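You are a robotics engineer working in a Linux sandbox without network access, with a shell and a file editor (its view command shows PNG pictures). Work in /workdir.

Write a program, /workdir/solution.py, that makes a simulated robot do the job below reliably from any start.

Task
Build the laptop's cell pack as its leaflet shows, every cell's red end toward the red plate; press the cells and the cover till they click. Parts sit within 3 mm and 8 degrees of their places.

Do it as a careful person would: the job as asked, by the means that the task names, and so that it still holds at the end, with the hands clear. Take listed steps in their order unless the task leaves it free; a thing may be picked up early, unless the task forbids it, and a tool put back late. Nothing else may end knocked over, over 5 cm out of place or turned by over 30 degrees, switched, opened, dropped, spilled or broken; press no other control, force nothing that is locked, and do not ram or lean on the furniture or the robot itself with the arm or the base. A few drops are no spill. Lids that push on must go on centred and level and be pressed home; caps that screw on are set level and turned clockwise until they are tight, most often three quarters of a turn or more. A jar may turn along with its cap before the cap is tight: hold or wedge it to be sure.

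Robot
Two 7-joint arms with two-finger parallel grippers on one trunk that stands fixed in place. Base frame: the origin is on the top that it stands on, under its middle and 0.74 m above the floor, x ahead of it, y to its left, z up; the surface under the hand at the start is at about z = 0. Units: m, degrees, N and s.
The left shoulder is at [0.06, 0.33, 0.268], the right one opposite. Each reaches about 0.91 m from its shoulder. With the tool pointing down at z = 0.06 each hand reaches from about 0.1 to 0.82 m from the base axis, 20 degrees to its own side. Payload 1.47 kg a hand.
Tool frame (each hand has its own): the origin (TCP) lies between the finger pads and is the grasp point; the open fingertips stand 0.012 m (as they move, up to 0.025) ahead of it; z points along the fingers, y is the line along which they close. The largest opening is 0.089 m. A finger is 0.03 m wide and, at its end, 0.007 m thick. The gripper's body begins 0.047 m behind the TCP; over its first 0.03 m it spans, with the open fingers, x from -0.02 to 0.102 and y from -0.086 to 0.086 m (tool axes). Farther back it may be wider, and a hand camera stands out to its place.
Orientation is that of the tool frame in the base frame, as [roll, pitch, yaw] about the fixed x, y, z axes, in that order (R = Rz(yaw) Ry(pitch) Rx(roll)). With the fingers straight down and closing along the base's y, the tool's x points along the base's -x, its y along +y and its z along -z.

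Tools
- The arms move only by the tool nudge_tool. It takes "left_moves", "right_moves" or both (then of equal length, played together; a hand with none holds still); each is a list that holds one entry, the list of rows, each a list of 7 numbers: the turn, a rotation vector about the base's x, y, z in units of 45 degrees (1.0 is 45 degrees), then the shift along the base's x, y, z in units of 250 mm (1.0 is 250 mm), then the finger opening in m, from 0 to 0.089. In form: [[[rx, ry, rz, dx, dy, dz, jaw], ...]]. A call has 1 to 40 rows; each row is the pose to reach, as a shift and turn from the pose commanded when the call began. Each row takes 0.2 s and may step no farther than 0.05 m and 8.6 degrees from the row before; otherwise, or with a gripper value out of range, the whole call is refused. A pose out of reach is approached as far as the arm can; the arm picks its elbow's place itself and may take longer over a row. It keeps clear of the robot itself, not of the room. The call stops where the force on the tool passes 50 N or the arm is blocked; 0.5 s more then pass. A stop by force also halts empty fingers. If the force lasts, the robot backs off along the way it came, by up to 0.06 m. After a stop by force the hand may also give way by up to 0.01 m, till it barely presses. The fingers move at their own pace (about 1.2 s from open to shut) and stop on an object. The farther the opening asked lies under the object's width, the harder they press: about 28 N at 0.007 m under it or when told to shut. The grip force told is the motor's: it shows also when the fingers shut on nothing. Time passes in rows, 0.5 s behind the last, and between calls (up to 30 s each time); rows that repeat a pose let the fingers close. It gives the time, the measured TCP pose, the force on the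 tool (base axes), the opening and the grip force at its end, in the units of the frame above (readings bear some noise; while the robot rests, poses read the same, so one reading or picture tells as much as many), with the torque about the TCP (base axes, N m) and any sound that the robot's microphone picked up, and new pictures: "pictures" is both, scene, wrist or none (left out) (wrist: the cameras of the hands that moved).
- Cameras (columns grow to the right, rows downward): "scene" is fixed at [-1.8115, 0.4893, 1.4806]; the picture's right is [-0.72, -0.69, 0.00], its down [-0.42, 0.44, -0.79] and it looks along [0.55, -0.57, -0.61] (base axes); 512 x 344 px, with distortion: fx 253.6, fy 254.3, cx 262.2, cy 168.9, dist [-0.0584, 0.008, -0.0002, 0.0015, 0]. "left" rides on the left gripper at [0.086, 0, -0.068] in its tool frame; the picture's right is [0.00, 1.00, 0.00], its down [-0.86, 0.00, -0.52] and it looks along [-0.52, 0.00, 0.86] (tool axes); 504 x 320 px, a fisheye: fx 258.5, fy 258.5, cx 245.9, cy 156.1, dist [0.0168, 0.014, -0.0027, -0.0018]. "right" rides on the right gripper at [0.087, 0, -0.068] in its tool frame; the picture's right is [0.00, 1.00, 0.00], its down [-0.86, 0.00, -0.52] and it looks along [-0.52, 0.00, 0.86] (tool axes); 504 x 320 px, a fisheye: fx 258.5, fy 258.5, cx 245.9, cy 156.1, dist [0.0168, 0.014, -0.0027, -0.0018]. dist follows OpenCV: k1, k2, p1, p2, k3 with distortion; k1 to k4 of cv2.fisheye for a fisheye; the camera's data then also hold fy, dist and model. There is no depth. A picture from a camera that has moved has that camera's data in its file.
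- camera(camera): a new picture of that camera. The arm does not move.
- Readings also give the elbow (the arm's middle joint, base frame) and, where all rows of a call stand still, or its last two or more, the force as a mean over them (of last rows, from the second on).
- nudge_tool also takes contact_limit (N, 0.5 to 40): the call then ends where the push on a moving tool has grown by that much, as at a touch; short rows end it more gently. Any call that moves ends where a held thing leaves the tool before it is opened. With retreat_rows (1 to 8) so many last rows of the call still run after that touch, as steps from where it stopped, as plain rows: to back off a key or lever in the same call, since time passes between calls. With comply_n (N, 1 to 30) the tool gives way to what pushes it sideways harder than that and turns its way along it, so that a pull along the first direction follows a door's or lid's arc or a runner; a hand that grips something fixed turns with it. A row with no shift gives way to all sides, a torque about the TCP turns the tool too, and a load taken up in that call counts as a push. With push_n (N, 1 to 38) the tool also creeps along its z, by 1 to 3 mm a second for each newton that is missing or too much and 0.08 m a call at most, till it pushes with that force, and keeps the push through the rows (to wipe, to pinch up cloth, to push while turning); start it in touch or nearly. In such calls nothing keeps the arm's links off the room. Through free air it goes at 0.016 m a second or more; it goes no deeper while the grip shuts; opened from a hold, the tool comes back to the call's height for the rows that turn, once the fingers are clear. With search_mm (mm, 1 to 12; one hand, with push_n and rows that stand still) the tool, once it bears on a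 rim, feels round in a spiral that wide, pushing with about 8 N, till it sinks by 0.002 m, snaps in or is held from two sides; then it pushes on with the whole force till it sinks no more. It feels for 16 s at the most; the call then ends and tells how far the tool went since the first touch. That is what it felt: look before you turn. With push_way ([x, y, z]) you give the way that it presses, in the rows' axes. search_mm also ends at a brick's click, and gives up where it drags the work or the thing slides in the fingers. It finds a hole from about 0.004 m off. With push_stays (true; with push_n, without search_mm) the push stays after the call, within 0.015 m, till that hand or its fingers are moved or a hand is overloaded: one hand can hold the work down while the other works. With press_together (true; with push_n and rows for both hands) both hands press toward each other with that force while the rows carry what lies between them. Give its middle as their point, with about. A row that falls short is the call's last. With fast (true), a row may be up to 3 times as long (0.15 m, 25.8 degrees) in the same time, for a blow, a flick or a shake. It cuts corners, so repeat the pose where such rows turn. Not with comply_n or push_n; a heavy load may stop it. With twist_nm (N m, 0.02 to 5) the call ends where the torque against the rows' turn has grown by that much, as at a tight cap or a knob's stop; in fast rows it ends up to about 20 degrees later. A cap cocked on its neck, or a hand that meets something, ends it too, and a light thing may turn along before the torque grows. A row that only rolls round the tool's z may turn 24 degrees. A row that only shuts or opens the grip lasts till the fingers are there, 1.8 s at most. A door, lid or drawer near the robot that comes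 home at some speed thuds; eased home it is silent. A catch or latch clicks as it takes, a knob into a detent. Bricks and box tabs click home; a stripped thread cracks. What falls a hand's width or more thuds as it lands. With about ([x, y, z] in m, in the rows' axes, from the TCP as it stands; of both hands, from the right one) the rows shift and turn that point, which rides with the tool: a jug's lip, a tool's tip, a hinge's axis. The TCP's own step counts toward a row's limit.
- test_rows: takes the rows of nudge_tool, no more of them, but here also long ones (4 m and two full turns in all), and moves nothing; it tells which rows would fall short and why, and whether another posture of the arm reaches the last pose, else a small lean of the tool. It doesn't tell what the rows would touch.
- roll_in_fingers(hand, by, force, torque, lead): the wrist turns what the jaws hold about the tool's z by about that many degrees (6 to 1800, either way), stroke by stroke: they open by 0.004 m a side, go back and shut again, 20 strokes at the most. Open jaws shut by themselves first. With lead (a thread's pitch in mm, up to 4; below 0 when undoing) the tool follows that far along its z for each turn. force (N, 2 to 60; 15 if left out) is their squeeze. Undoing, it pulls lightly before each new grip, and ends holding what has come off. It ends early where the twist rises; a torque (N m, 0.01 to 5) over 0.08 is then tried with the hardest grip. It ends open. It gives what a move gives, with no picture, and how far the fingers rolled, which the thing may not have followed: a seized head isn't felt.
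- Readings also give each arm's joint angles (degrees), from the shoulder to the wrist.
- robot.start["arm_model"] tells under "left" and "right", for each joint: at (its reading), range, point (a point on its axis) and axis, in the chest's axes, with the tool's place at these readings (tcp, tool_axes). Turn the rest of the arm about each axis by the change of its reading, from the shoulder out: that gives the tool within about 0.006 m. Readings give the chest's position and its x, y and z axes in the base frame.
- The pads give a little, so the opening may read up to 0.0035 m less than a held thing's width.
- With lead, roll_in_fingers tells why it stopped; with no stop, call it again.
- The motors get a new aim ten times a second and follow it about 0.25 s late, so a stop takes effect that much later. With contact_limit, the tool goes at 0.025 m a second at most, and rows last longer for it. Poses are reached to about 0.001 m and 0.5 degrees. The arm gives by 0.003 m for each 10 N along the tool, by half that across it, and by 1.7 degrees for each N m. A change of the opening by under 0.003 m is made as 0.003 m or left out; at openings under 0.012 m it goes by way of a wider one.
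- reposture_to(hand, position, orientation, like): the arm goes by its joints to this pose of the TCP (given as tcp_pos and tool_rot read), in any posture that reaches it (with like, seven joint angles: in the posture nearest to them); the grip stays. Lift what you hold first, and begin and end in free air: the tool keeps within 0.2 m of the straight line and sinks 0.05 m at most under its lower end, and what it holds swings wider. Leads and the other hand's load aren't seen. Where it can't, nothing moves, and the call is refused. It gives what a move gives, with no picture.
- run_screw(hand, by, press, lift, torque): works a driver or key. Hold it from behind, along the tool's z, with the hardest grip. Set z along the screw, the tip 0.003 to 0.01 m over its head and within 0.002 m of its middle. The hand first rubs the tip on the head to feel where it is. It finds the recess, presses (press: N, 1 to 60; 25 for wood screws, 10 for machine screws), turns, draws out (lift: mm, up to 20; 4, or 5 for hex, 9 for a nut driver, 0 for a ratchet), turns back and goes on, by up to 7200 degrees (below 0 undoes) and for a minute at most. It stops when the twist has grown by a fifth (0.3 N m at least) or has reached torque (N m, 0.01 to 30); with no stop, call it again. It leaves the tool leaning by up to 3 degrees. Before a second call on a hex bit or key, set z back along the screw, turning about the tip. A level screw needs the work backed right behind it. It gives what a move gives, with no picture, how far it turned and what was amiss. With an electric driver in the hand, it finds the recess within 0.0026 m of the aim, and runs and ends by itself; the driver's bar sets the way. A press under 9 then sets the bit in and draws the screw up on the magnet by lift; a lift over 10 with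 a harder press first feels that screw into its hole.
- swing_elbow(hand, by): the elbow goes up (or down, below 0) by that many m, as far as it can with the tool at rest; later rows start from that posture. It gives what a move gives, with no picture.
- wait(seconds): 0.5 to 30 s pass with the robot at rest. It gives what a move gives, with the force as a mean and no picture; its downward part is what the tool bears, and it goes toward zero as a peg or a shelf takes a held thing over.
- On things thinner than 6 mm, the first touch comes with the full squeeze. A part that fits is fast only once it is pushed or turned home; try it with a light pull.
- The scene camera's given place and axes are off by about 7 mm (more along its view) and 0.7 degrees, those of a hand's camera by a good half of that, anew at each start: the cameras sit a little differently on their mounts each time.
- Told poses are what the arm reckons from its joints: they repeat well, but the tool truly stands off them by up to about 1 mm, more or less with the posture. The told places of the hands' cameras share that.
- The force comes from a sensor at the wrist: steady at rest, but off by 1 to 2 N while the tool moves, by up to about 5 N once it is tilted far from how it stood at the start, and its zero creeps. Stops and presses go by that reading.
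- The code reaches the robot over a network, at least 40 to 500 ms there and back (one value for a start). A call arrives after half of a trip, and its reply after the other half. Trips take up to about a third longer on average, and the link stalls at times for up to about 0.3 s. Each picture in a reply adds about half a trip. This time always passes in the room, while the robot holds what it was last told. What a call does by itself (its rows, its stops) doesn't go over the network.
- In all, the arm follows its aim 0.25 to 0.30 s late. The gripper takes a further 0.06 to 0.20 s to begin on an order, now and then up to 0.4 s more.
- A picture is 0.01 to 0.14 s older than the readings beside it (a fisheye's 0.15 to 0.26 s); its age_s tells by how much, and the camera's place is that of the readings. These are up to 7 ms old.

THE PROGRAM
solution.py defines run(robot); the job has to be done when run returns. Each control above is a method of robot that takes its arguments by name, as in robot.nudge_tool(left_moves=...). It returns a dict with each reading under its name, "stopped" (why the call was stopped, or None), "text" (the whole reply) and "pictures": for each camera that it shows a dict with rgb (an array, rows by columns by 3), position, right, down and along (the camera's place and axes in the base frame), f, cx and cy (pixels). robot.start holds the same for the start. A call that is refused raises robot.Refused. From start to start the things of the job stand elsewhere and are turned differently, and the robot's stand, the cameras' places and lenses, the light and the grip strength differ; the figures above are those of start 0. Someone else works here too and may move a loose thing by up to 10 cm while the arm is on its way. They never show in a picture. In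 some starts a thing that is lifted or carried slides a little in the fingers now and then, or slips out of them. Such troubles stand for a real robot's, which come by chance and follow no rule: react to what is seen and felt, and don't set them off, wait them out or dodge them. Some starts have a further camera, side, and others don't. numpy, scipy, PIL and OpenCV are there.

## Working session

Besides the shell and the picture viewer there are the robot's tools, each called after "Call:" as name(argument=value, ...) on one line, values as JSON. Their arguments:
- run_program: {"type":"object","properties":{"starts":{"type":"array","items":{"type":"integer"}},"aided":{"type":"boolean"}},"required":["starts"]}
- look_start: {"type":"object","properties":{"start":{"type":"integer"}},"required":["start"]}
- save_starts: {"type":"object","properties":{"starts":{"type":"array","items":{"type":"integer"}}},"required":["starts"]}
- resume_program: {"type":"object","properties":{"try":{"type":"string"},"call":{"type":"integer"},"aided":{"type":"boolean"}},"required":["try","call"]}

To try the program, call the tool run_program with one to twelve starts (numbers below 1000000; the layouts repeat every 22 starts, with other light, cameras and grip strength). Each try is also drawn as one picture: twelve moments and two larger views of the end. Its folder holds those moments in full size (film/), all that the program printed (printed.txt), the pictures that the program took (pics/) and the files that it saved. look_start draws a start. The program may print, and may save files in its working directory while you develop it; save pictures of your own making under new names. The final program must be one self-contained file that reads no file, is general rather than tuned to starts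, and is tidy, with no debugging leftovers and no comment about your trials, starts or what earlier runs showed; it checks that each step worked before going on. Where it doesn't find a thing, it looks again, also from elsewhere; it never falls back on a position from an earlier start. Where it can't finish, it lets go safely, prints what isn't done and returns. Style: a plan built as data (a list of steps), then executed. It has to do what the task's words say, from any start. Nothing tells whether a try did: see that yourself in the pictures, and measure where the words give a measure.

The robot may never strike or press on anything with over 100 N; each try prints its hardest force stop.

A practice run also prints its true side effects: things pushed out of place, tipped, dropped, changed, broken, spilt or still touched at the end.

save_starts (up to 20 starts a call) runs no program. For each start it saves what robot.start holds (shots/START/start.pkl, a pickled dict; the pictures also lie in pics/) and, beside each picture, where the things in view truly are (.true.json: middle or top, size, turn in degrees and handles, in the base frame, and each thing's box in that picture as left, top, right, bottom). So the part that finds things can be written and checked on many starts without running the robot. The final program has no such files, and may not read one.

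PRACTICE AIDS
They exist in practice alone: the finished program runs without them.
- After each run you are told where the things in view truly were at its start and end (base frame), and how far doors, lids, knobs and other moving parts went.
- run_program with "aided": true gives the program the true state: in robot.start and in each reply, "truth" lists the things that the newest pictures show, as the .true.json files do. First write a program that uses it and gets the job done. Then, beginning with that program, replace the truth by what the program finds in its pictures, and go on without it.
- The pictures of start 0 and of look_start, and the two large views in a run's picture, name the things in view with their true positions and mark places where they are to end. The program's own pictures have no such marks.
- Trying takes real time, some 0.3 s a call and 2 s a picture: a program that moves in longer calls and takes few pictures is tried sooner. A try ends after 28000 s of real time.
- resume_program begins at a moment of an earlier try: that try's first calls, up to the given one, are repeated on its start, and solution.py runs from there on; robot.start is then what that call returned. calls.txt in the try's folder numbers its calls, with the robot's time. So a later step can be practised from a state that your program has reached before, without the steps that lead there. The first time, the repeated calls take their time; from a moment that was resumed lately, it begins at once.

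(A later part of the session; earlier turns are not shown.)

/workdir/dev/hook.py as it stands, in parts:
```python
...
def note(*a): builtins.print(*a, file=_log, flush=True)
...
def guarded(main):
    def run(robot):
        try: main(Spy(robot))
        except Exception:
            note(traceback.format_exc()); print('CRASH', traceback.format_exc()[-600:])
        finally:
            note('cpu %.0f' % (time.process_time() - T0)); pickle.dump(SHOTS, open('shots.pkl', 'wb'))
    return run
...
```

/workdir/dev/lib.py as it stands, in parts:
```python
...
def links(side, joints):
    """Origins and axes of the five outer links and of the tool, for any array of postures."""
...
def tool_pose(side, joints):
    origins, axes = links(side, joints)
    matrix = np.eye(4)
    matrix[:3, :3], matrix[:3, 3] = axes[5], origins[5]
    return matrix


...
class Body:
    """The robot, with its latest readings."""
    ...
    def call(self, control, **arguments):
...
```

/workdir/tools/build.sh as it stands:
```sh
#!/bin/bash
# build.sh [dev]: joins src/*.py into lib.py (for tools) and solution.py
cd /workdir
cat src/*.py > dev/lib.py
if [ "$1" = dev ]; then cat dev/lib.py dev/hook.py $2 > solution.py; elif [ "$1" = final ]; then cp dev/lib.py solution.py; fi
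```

View /workdir/runs/017_start17/film.png

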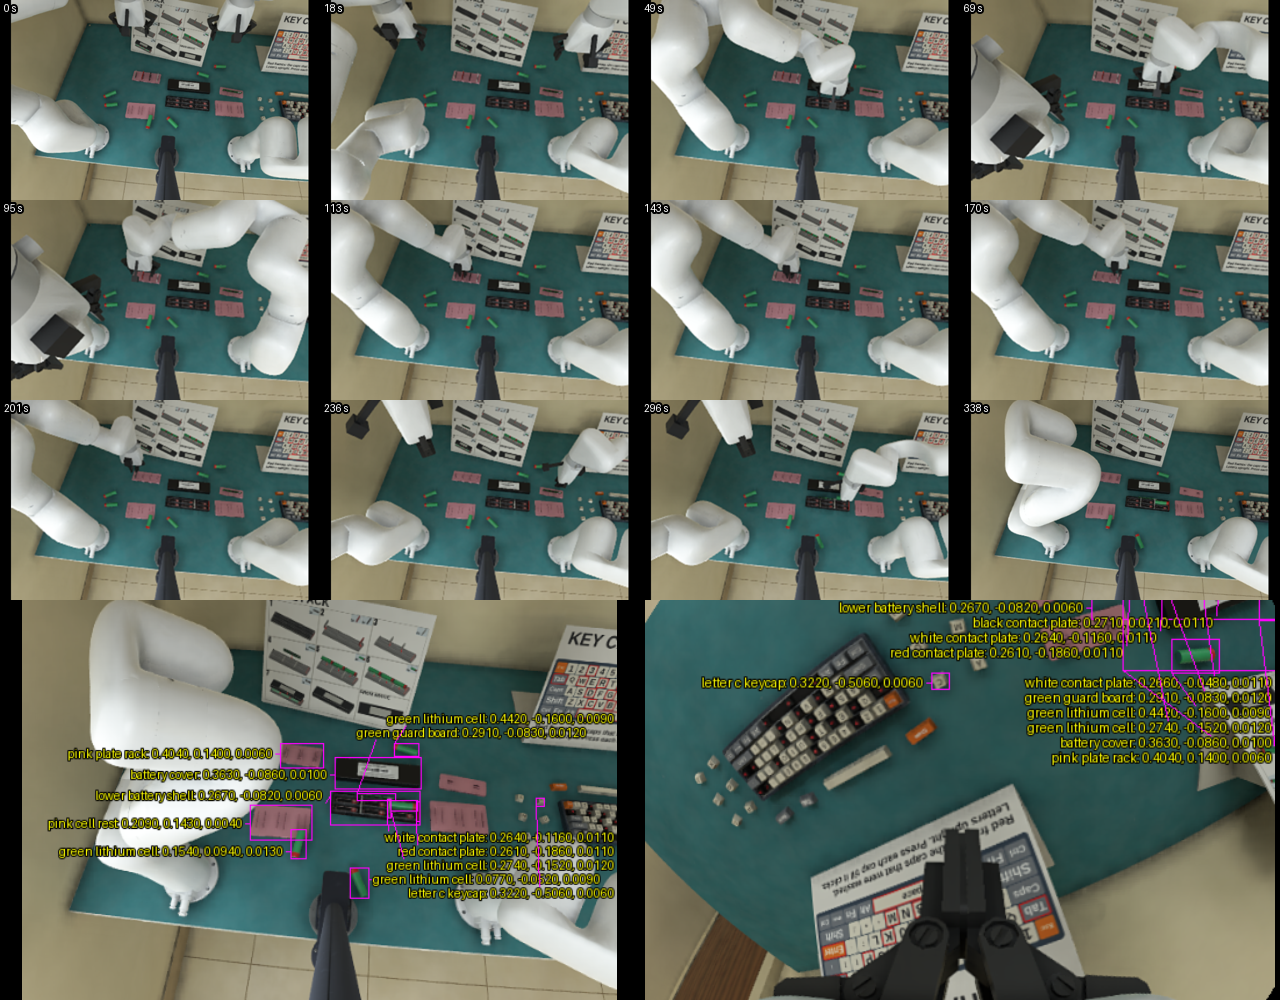

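```bash
cd /workdir && grep REFUSED runs/017_start17/log.txt; grep ' rep ' runs/017_start17/log.txt | cut -c1-150; cat tools/vis.py; cat runs/017_start17/calls.txt | tail -15 | cut -c1-400
```

```text
#177 reposture_to REFUSED it found no way there; nothing moved {'hand': 'left', 'position': [0.5571455415772213, 0.15474694374881906, 0.1504751673768161], 'orientation': [160.38941619676208, -34.99338426889558, 35.360114053081], 'like': [-86.09448610164452, -16.372212415574403, 102.44248242398001, 139.75787929044355, -46.458438814504376, 0.028176739730379458, 97.74633732172569]}
  #1 t7 rep l J[-44 -57  28 135  23  98 156] off 0 -> [300.4 300.  339.9] g88.9 F[ 0.2 -0.1  0.2]  
  #3 t13 rep l J[-17 -49  14 136  11  92  -7] off 2 -> [299.8 300.1 339.7] g88.9 F[-0.1  0.2 -0.4]  
  #5 t17 rep r J[  52  -49  -20  134  -15   92 -142] off 0 -> [ 299.7 -250.1  340.2] g88.9 F[-0.1  0.3  0. ]  
  #7 t23 rep r J[ 46 -47 -17 135 -12  91  34] off 3 -> [ 299.8 -249.6  339.7] g88.9 F[ 0.1 -0.3 -0.1]  
  #9 t27 rep r J[ 56 -10   0 110   0  81  56] off 3 -> [299.2  20.9 339.9] g88.9 F[-0.1 -0.2 -0.1]  
  #11 t34 rep r J[  61  -11   -5  110   -1   80 -123] off 2 -> [299.8  20.2 339.6] g88.9 F[ 0.  -0.3 -0.2]  
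  #13 t43 rep r J[  36  -31  -38   90  -20  114 -156] off 1 -> [ 338.1 -488.9  499.8] g88.9 F[ 0.2 -0.1 -0.1]  
  #14 t46 rep l J[  33   -6   35  127    4   58 -116] off 0 -> [215.2 -75.4 199.8] g88.9 F[-0.2 -0.2 -0.1]  
  #16 t49 rep l J[  37   11   26  128   -7   42 -114] off 1 -> [268.4 -83.8  99.9] g88.9 F[ 0.  -0.2 -0.5]  
  #18 t52 rep l J[ 42  10  21 128  -6  42 -60] off 1 -> [267.8 -83.1 100.3] g88.9 F[-0.2 -0.1 -0.4]  
  #20 t56 rep l J[ 45  10  18 128  -4  42  30] off 2 -> [268.9 -83.4  99.9] g88.9 F[-0.3  0.  -0.2]  
  #22 t60 rep l J[ 47   6  10 133  -1  41 111] off 4 -> [300.2 -41.7  99.8] g88.9 F[-0.3  0.  -0.5]  
  #24 t64 rep l J[ 35 -27  16 116  14  88 114] off 0 -> [226.9  19.1 387. ] g88.9 F[ 0.   0.3 -0.8]  
  #25 t66 rep l J[ 50 -51  22 102  21 125 137] off 27 -> [-40.1 156.8 499.8] g88.9 F[-0.3 -0.1 -0.2]  
  #26 t68 rep r J[  56  -27   -6  147   -3   60 -126] off 0 -> [269.2 -82.3 200.3] g88.9 F[ 0.4 -0.1  0.2]  
  #28 t71 rep r J[  59  -21   -1  161    0   40 -120] off 2 -> [217.3 -75.7 100. ] g88.9 F[-0.1 -0.1  0.2]  
  #30 t78 rep r J[ 50 -18 -10 158  -4  39 102] off 0 -> [ 295.7 -120.7  100.3] g88.9 F[-0.1 -0.2 -0.2]  
  #32 t80 rep r J[ 57 -16  -7 157  -3  39  89] off 3 -> [266.4 -84.6 100. ] g88.9 F[ 0.1 -0.1  0.1]  
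  #34 t84 rep r J[ 59 -16 -10 157  -4  39   0] off 0 -> [267.5 -85.5 100.3] g88.9 F[ 0.2 -0.1  0.2]  
  #36 t95 rep r J[  59   23   -1  105    0   52 -118] off 5 -> [355.2 143.6 120. ] g88.9 F[ 0.1 -0.2  0.1]  
  #38 t99 rep r J[  45   -4  -17   97  -10   83 -137] off 3 -> [ 494.5 -145.8  380.3] g88.9 F[ 0.3 -0.2 -0.1]  
  #39 t101 rep r J[  36  -32  -37   90  -20  114 -156] off 1 -> [ 336.3 -489.7  499.5] g88.9 F[0.5 0.  0.3]  
  #40 t103 rep l J[ 37 -28  12 123  11  84  79] off 1 -> [250.2  42.1 353.2] g88.9 F[ 0.   0.  -0.7]  
  #41 t105 rep l J[ 30  -5  -3 144   0  41  22] off 3 -> [405.7 160.  110.7] g88.9 F[-0.5  0.1 -0.4]  
  #50 t119 rep l J[ 55  24  15 106  -8  50  72] off 1 -> [ 263.2 -186.3  108.8] g2.8 F[-0.2 -0.1 -0.2]  
  #59 t135 rep l J[ 36  -2  -5 141   0  41  28] off 4 -> [402.5 118.8 110.6] g12.9 F[ 0.1 -0.2 -0.3]  
  #68 t149 rep l J[ 52  -7   4 147   0  40  54] off 2 -> [270.5  21.4 108.7] g2.8 F[ 0.   0.  -0.5]  
  #77 t165 rep l J[ 41   1  -5 136   0  42  33] off 5 -> [399.3  78.3 110.8] g12.9 F[-0.1 -0.2 -0.2]  
  #86 t179 rep l J[ 56  13   9 122  -3  45  66] off 3 -> [ 266.1 -116.5  108.5] g2.8 F[-0.3 -0.1 -0.2]  
  #95 t196 rep l J[ 30  -8  -9 147  -2  41  19] off 0 -> [408.1 198.2 110.6] g12.9 F[-0.5 -0.2 -0.4]  
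  #104 t210 rep l J[ 47   3  14 135  -1  42  60] off 4 -> [267.7 -46.5 109.1] g2.8 F[-0.5 -0.1 -0.3]  
  #113 t228 rep l J[ 22 -44  15 103  12 119 158] off 3 -> [159.6 156.9 500.4] g12.9 F[-0.5 -0.2 -0.7]  
  #114 t231 rep r J[  64  -40  -67  160  -50   50 -133] off 2 -> [ 350.8 -308.9   80.2] g88.9 F[0.5 0.2 0.2]  
  #116 t234 rep r J[ 64 -48 -62 158 -49  60 -42] off 3 -> [ 351.4 -308.4  112.1] g88.9 F[0.2 0.3 0.3]  
  #125 t248 rep r J[118 -41 -71 150 -48  57  -4] off 3 -> [290.7 -83.7 109.7] g2.4 F[0.2 0.5 0.2]  
  #134 t265 rep r J[ 144  -41  -73  151  -50   55 -118] off 2 -> [161.5 -12.5 100. ] g12.9 F[0.4 0.3 0.3]  
  #139 t277 rep r J[ 120  -32 -105  129  -34   67  126] off 1 -> [ 429.7 -267.8   76.6] g36.0 F[0.5 0.3 0. ]  
  #140 t279 rep r J[ 119  -30 -105  128  -41   53  129] off 0 -> [ 506.4 -255.7   98.3] g36.0 F[-0.1  0.3  0.2]  
  #149 t293 rep r J[ 94 -48 -57 160 -46  61 -12] off 3 -> [ 273.6 -151.8  116.2] g18.5 F[ 0.3  0.4 -0.6]  
  #165 t319 rep r J[  58  -65  -45  122  -43  109 -131] off 2 -> [ 337.2 -490.5  340. ] g0.0 F[0.2 0.3 0. ]  
  #166 t322 rep l J[  1 -29  24 126 -80  53 119] off 35 -> [528.9 244.1 542.1] g12.9 F[-0.2  1.3  0. ]  
  #167 t324 rep l J[ -40  -34   44  141 -101    1   85] off 5 -> [542.1 234.6 328.9] g12.9 F[ 0.4  0.4 -0.5]  
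  #168 t326 rep l J[ -89  -44   71  153 -129  -57   61] off 1 -> [280.5 312.1  99.5] g12.9 F[-0.1  0.1 -0.4]  
import sys; sys.path.insert(0,'/workdir/dev')
from lib import *
import pickle,glob,time
np.set_printoptions(precision=2,suppress=True,linewidth=170)
def tool_of(p,r):
    m=np.eye(4); m[:3,:3]=Rotation.from_euler('xyz',r,degrees=True).as_matrix(); m[:3,3]=p; return m
def he_mount(x):
    m=CAMERA_MOUNT@small_move([0,0,0,*x[3:6]]); m[:3,3]+=np.array(x[:3])*MM; return m
def ps(m): return '(%.1f %.1f %.1f|%.1f)' % (*m[:3, 3] * 1e3, heading(m))
def shots(r): return pickle.load(open(glob.glob(f'/workdir/runs/*{r}/shots.pkl')[-1] if '_' in r else r,'rb'))
def vw(s,mount=None):
    pic={**s['pic'],'rgb':cv2.imdecode(s['pic']['rgb'],1)}
    v=View(pic,s['tool'],s['mount'] if mount is None else mount,[(hand_shape(s['gap']),s['tool'])]); v.s=s; return v
def tpose(t): return pose(*t['centre'],yaw=t['yaw'])
def img(view,k=1,g=.7):
    return cv2.resize((255*np.clip(view.rgb[...,::-1]/255,0,1)**g).astype(np.uint8),None,fx=k,fy=k,interpolation=cv2.INTER_CUBIC if k>=1 else cv2.INTER_AREA)
def draw(view,items,k=2,crop=None,g=.7,rot=True):
    im=img(view,k,g); allp=[]
    for shape,place,covers in items:
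        e=find_edges(view,shape,place,2,covers); px=view.pixels(carried(place,e.points)); m=e.misses(place); allp.append(px)
        for p,c,d in zip(px,e.clear,m):
            cv2.circle(im,tuple(int(round(v*16)) for v in (p+.5)*k-.5),14,(0,255,255) if c and abs(d)<1 else (255,0,255),-1,cv2.LINE_AA,4)
    if crop:
        p=np.vstack(allp); c=(p.min(0)+p.max(0))/2*k if len(p) else np.zeros(2)
        im=cv2.getRectSubPix(im,crop,(float(round(c[0])),float(round(c[1]))))
    return im[::-1,::-1].copy() if rot else im
def grid(ims,cols,f='/workdir/tmp/m.png'):
    h=max(i.shape[0] for i in ims); w=max(i.shape[1] for i in ims); M=np.zeros((-(-len(ims)//cols)*h,cols*w,3),np.uint8)
    for k,i in enumerate(ims): M[k//cols*h:k//cols*h+i.shape[0],k%cols*w:k%cols*w+i.shape[1]]=i
    cv2.imwrite(f,M)
def label(im,t):
    im=np.ascontiguousarray(im); cv2.putText(im,t,(3,14),0,.45,(0,0,0),3); cv2.putText(im,t,(3,14),0,.45,(255,255,255),1); return im
162 312.2 s nudge_tool
163 313.5 s nudge_tool
164 314.7 s nudge_tool
165 319.1 s reposture_to
166 321.8 s reposture_to
167 323.7 s reposture_to
168 325.8 s reposture_to
169 327.1 s nudge_tool
170 328.0 s nudge_tool
171 329.7 s nudge_tool
172 330.8 s nudge_tool
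173 332.9 s nudge_tool
174 334.5 s nudge_tool
175 336.0 s nudge_tool
176 337.2 s nudge_tool
```

```bash
cd /workdir && cat > dev/exp6.py <<'EOF'

def main(robot):
    body = Body(robot); arm = body.arms[0]
    start = arm.joints
    goal = np.radians([-86.09448610164452, -16.372212415574403, 102.44248242398001, 139.75787929044355, -46.458438814504376, 0.028176739730379458, 97.74633732172569])
    track = links('left', np.linspace(start, goal, 9))[0][:, 5]
    note(track * 1e3)
    def rep(goal):
        tool = tool_pose('left', goal)
        try:
            body.call('reposture_to', hand='left', position=tool[:3, 3].tolist(), orientation=Rotation.from_matrix(tool[:3, :3]).as_euler('xyz', True).tolist(), like=np.degrees(goal).tolist())
            note('   like', np.degrees(goal).round(), body.reply['text'][:200])
        except Trouble as e:
            note('   like', np.degrees(goal).round())
    for share in np.linspace(0, 1, 9)[1:]:
        rep(start + share * (goal - start))
    rep(start)
    rep(goal)
run = guarded(main)
EOF
tools/build.sh dev dev/exp6.py
```

```text
(no output)
```

Call:
resume_program(try="runs/017_start17", call=176, aided=true)

```text
start 17: the program ran to its end; ended at 348 s after 10 calls; force stops 0; side effects: pack cell is still touched; picture: runs/018_start17/film.png
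truly, at the start (base frame, m): lower battery shell middle [0.269, -0.082, 0.006], turned -92.0 degrees; black contact plate middle [0.402, 0.12, 0.014], turned -94.0 degrees; white contact plate middle [0.408, 0.2, 0.014], turned -94.0 degrees; white contact plate middle [0.4, 0.08, 0.014], turned -94.0 degrees; red contact plate middle [0.405, 0.16, 0.014], turned -94.0 degrees; green guard board middle [0.351, -0.308, 0.014], turned -96.0 degrees; green lithium cell middle [0.225, 0.291, 0.009], turned 100.0 degrees; green lithium cell middle [0.281, 0.311, 0.009], turned 120.0 degrees; green lithium cell middle [0.154, 0.094, 0.013], turned 172.0 degrees; green lithium cell middle [0.442, -0.16, 0.009], turned 74.0 degrees; green lithium cell middle [0.162, -0.015, 0.009], turned 48.0 degrees; green lithium cell middle [0.506, -0.256, 0.009], turned 93.0 degrees; battery cover middle [0.363, -0.086, 0.01], turned -91.0 degrees; pink plate rack middle [0.404, 0.14, 0.006], turned -94.0 degrees; battery leaflet middle [0.632, 0.032, 0.133], turned -101.0 degrees; pink board rack middle [0.351, -0.308, 0.006], turned -96.0 degrees
truly, at the end (base frame, m): lower battery shell middle [0.267, -0.082, 0.006], turned -92.0 degrees; black contact plate middle [0.271, 0.021, 0.011], turned -92.0 degrees; white contact plate middle [0.266, -0.048, 0.011], turned -92.0 degrees; white contact plate middle [0.264, -0.116, 0.011], turned -92.0 degrees; red contact plate middle [0.261, -0.186, 0.011], turned -92.0 degrees; green guard board middle [0.291, -0.083, 0.012], turned -92.0 degrees; green lithium cell middle [0.225, 0.291, 0.009], turned 100.0 degrees; green lithium cell middle [0.57, 0.155, 0.135], turned -145.0 degrees; green lithium cell middle [0.154, 0.094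, 0.013], turned 172.0 degrees; green lithium cell middle [0.442, -0.16, 0.009], turned 74.0 degrees; green lithium cell middle [0.077, -0.052, 0.009], turned 25.0 degrees; green lithium cell middle [0.274, -0.152, 0.012], turned -92.0 degrees; battery cover middle [0.363, -0.086, 0.01], turned -91.0 degrees; battery leaflet middle [0.632, 0.032, 0.133], turned -101.0 degrees; pink plate rack middle [0.404, 0.14, 0.006], turned -94.0 degrees; letter c keycap middle [0.322, -0.506, 0.006], turned -96.0 degrees
```

```bash
cd /workdir && cut -c1-230 runs/018_start17/log.txt
```

```text
[[280.09 311.23 100.24]
 [335.65 289.88  90.33]
 [388.2  266.46  88.68]
 [435.8  243.    94.04]
 [476.88 221.12 104.45]
 [510.25 201.74 117.54]
 [535.08 184.9  130.84]
 [550.83 169.76 142.27]
 [557.15 154.75 150.48]]
  #1 t338 rep l J[ -88  -39   75  151 -120  -49   68] off 1 -> [336.4 290.2  90.2] g18.5 F[ 0.  -0.1 -1. ]  
   like [ -88.  -40.   74.  152. -119.  -50.   67.] time_s: 338.3
left_tcp_pos: [0.3364, 0.2902, 0.0902]
left_tool_rot: [-173.5, -6.3, -53.6]
left_force: [0.0, -0.1, -1.0]
left_moment: [0.01, -0.04, 0.0]
left_finger_gap: 0.0185
left_grasp_force: 25.5
l
  #2 t339 rep l J[ -88  -37   78  150 -109  -43   72] off 1 -> [388.3 266.4  89.1] g18.5 F[ 0.  -0.3 -0.8]  
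   like [ -88.  -37.   78.  150. -109.  -43.   71.] time_s: 339.4
left_tcp_pos: [0.3883, 0.2664, 0.0891]
left_tool_rot: [-168.8, -13.9, -46.4]
left_force: [0.0, -0.3, -0.8]
left_moment: [0.04, -0.04, 0.01]
left_finger_gap: 0.0185
left_grasp_force: 25.5
  #3 t340 rep l J[-88 -33  83 148 -99 -36  76] off 1 -> [436.1 242.8  94. ] g18.5 F[ 0.6  0.  -0.8]  
   like [-88. -33.  82. 148. -98. -36.  76.] time_s: 340.5
left_tcp_pos: [0.4361, 0.2428, 0.094]
left_tool_rot: [-167.4, -22.0, -38.0]
left_force: [0.6, 0.0, -0.8]
left_moment: [0.0, 0.01, 0.0]
left_finger_gap: 0.0185
left_grasp_force: 25.5
left
  #4 t342 rep l J[-87 -29  87 146 -89 -28  81] off 1 -> [477.3 220.6 105. ] g18.5 F[ 0.2 -0.3 -0.8]  
   like [-87. -30.  86. 147. -88. -28.  80.] time_s: 341.7
left_tcp_pos: [0.4773, 0.2206, 0.105]
left_tool_rot: [-168.3, -29.7, -27.6]
left_force: [0.2, -0.3, -0.8]
left_moment: [0.01, -0.03, 0.01]
left_finger_gap: 0.0185
left_grasp_force: 25.3

  #5 t343 rep l J[-87 -25  91 145 -78 -20  84] off 1 -> [510.8 201.7 117.5] g18.5 F[ 0.1  0.  -1.1]  
   like [-87. -27.  90. 145. -78. -21.  85.] time_s: 342.8
left_tcp_pos: [0.5108, 0.2017, 0.1175]
left_tool_rot: [-173.3, -36.1, -14.3]
left_force: [0.1, 0.0, -1.1]
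left_moment: [-0.02, -0.07, -0.01]
left_finger_gap: 0.0185
left_grasp_force: 25.
  #6 t344 rep l J[-86 -23  95 144 -65 -14  86] off 3 -> [535.1 184.5 130.7] g18.5 F[ 0.1 -0.2 -1. ]  
   like [-87. -23.  94. 143. -67. -14.  89.] time_s: 344.0
left_tcp_pos: [0.5351, 0.1845, 0.1307]
left_tool_rot: [178.7, -39.7, 1.1]
left_force: [0.1, -0.2, -1.0]
left_moment: [0.01, -0.07, 0.02]
left_finger_gap: 0.0185
left_grasp_force: 25.2
le
  #7 t345 rep l J[-86 -20  98 142 -56  -7  93] off 1 -> [550.8 169.1 142.5] g18.5 F[ 0.1  0.1 -1. ]  
   like [-86. -20.  98. 141. -57.  -7.  93.] time_s: 345.2
left_tcp_pos: [0.5508, 0.1691, 0.1425]
left_tool_rot: [168.7, -39.3, 18.8]
left_force: [0.1, 0.1, -1.0]
left_moment: [-0.01, -0.06, 0.0]
left_finger_gap: 0.0185
left_grasp_force: 25.6
le
  #8 t346 rep l J[-85 -17 102 140 -42   0  94] off 4 -> [557.  154.2 150.8] g18.5 F[-0.1 -0.2 -0.9]  
   like [-86. -16. 102. 140. -46.   0.  98.] time_s: 346.4
left_tcp_pos: [0.557, 0.1542, 0.1508]
left_tool_rot: [160.7, -35.1, 35.3]
left_force: [-0.1, -0.2, -0.9]
left_moment: [0.02, -0.07, 0.02]
left_finger_gap: 0.0185
left_grasp_force: 25.8
l
#9 reposture_to REFUSED it found no way there; nothing moved {'hand': 'left', 'position': [0.28009002367391544, 0.31123090541546994, 0.1002385111282138], 'orientation': [-179.98086767723385, 0.3451530084554902, -59.4969598687648],
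   like [ -88.  -44.   70.  153. -130.  -57.   63.]
  #10 t348 rep l J[-85 -17 102 140 -42   0  94] off 4 -> [557.1 154.5 150.8] g18.5 F[ 0.1  0.  -0.9]  
   like [-86. -16. 102. 140. -46.   0.  98.] time_s: 347.6
left_tcp_pos: [0.5571, 0.1545, 0.1508]
left_tool_rot: [160.7, -35.1, 35.2]
left_force: [0.1, 0.0, -0.9]
left_moment: [0.01, -0.04, 0.01]
left_finger_gap: 0.0185
left_grasp_force: 25.1
le
cpu 0
```

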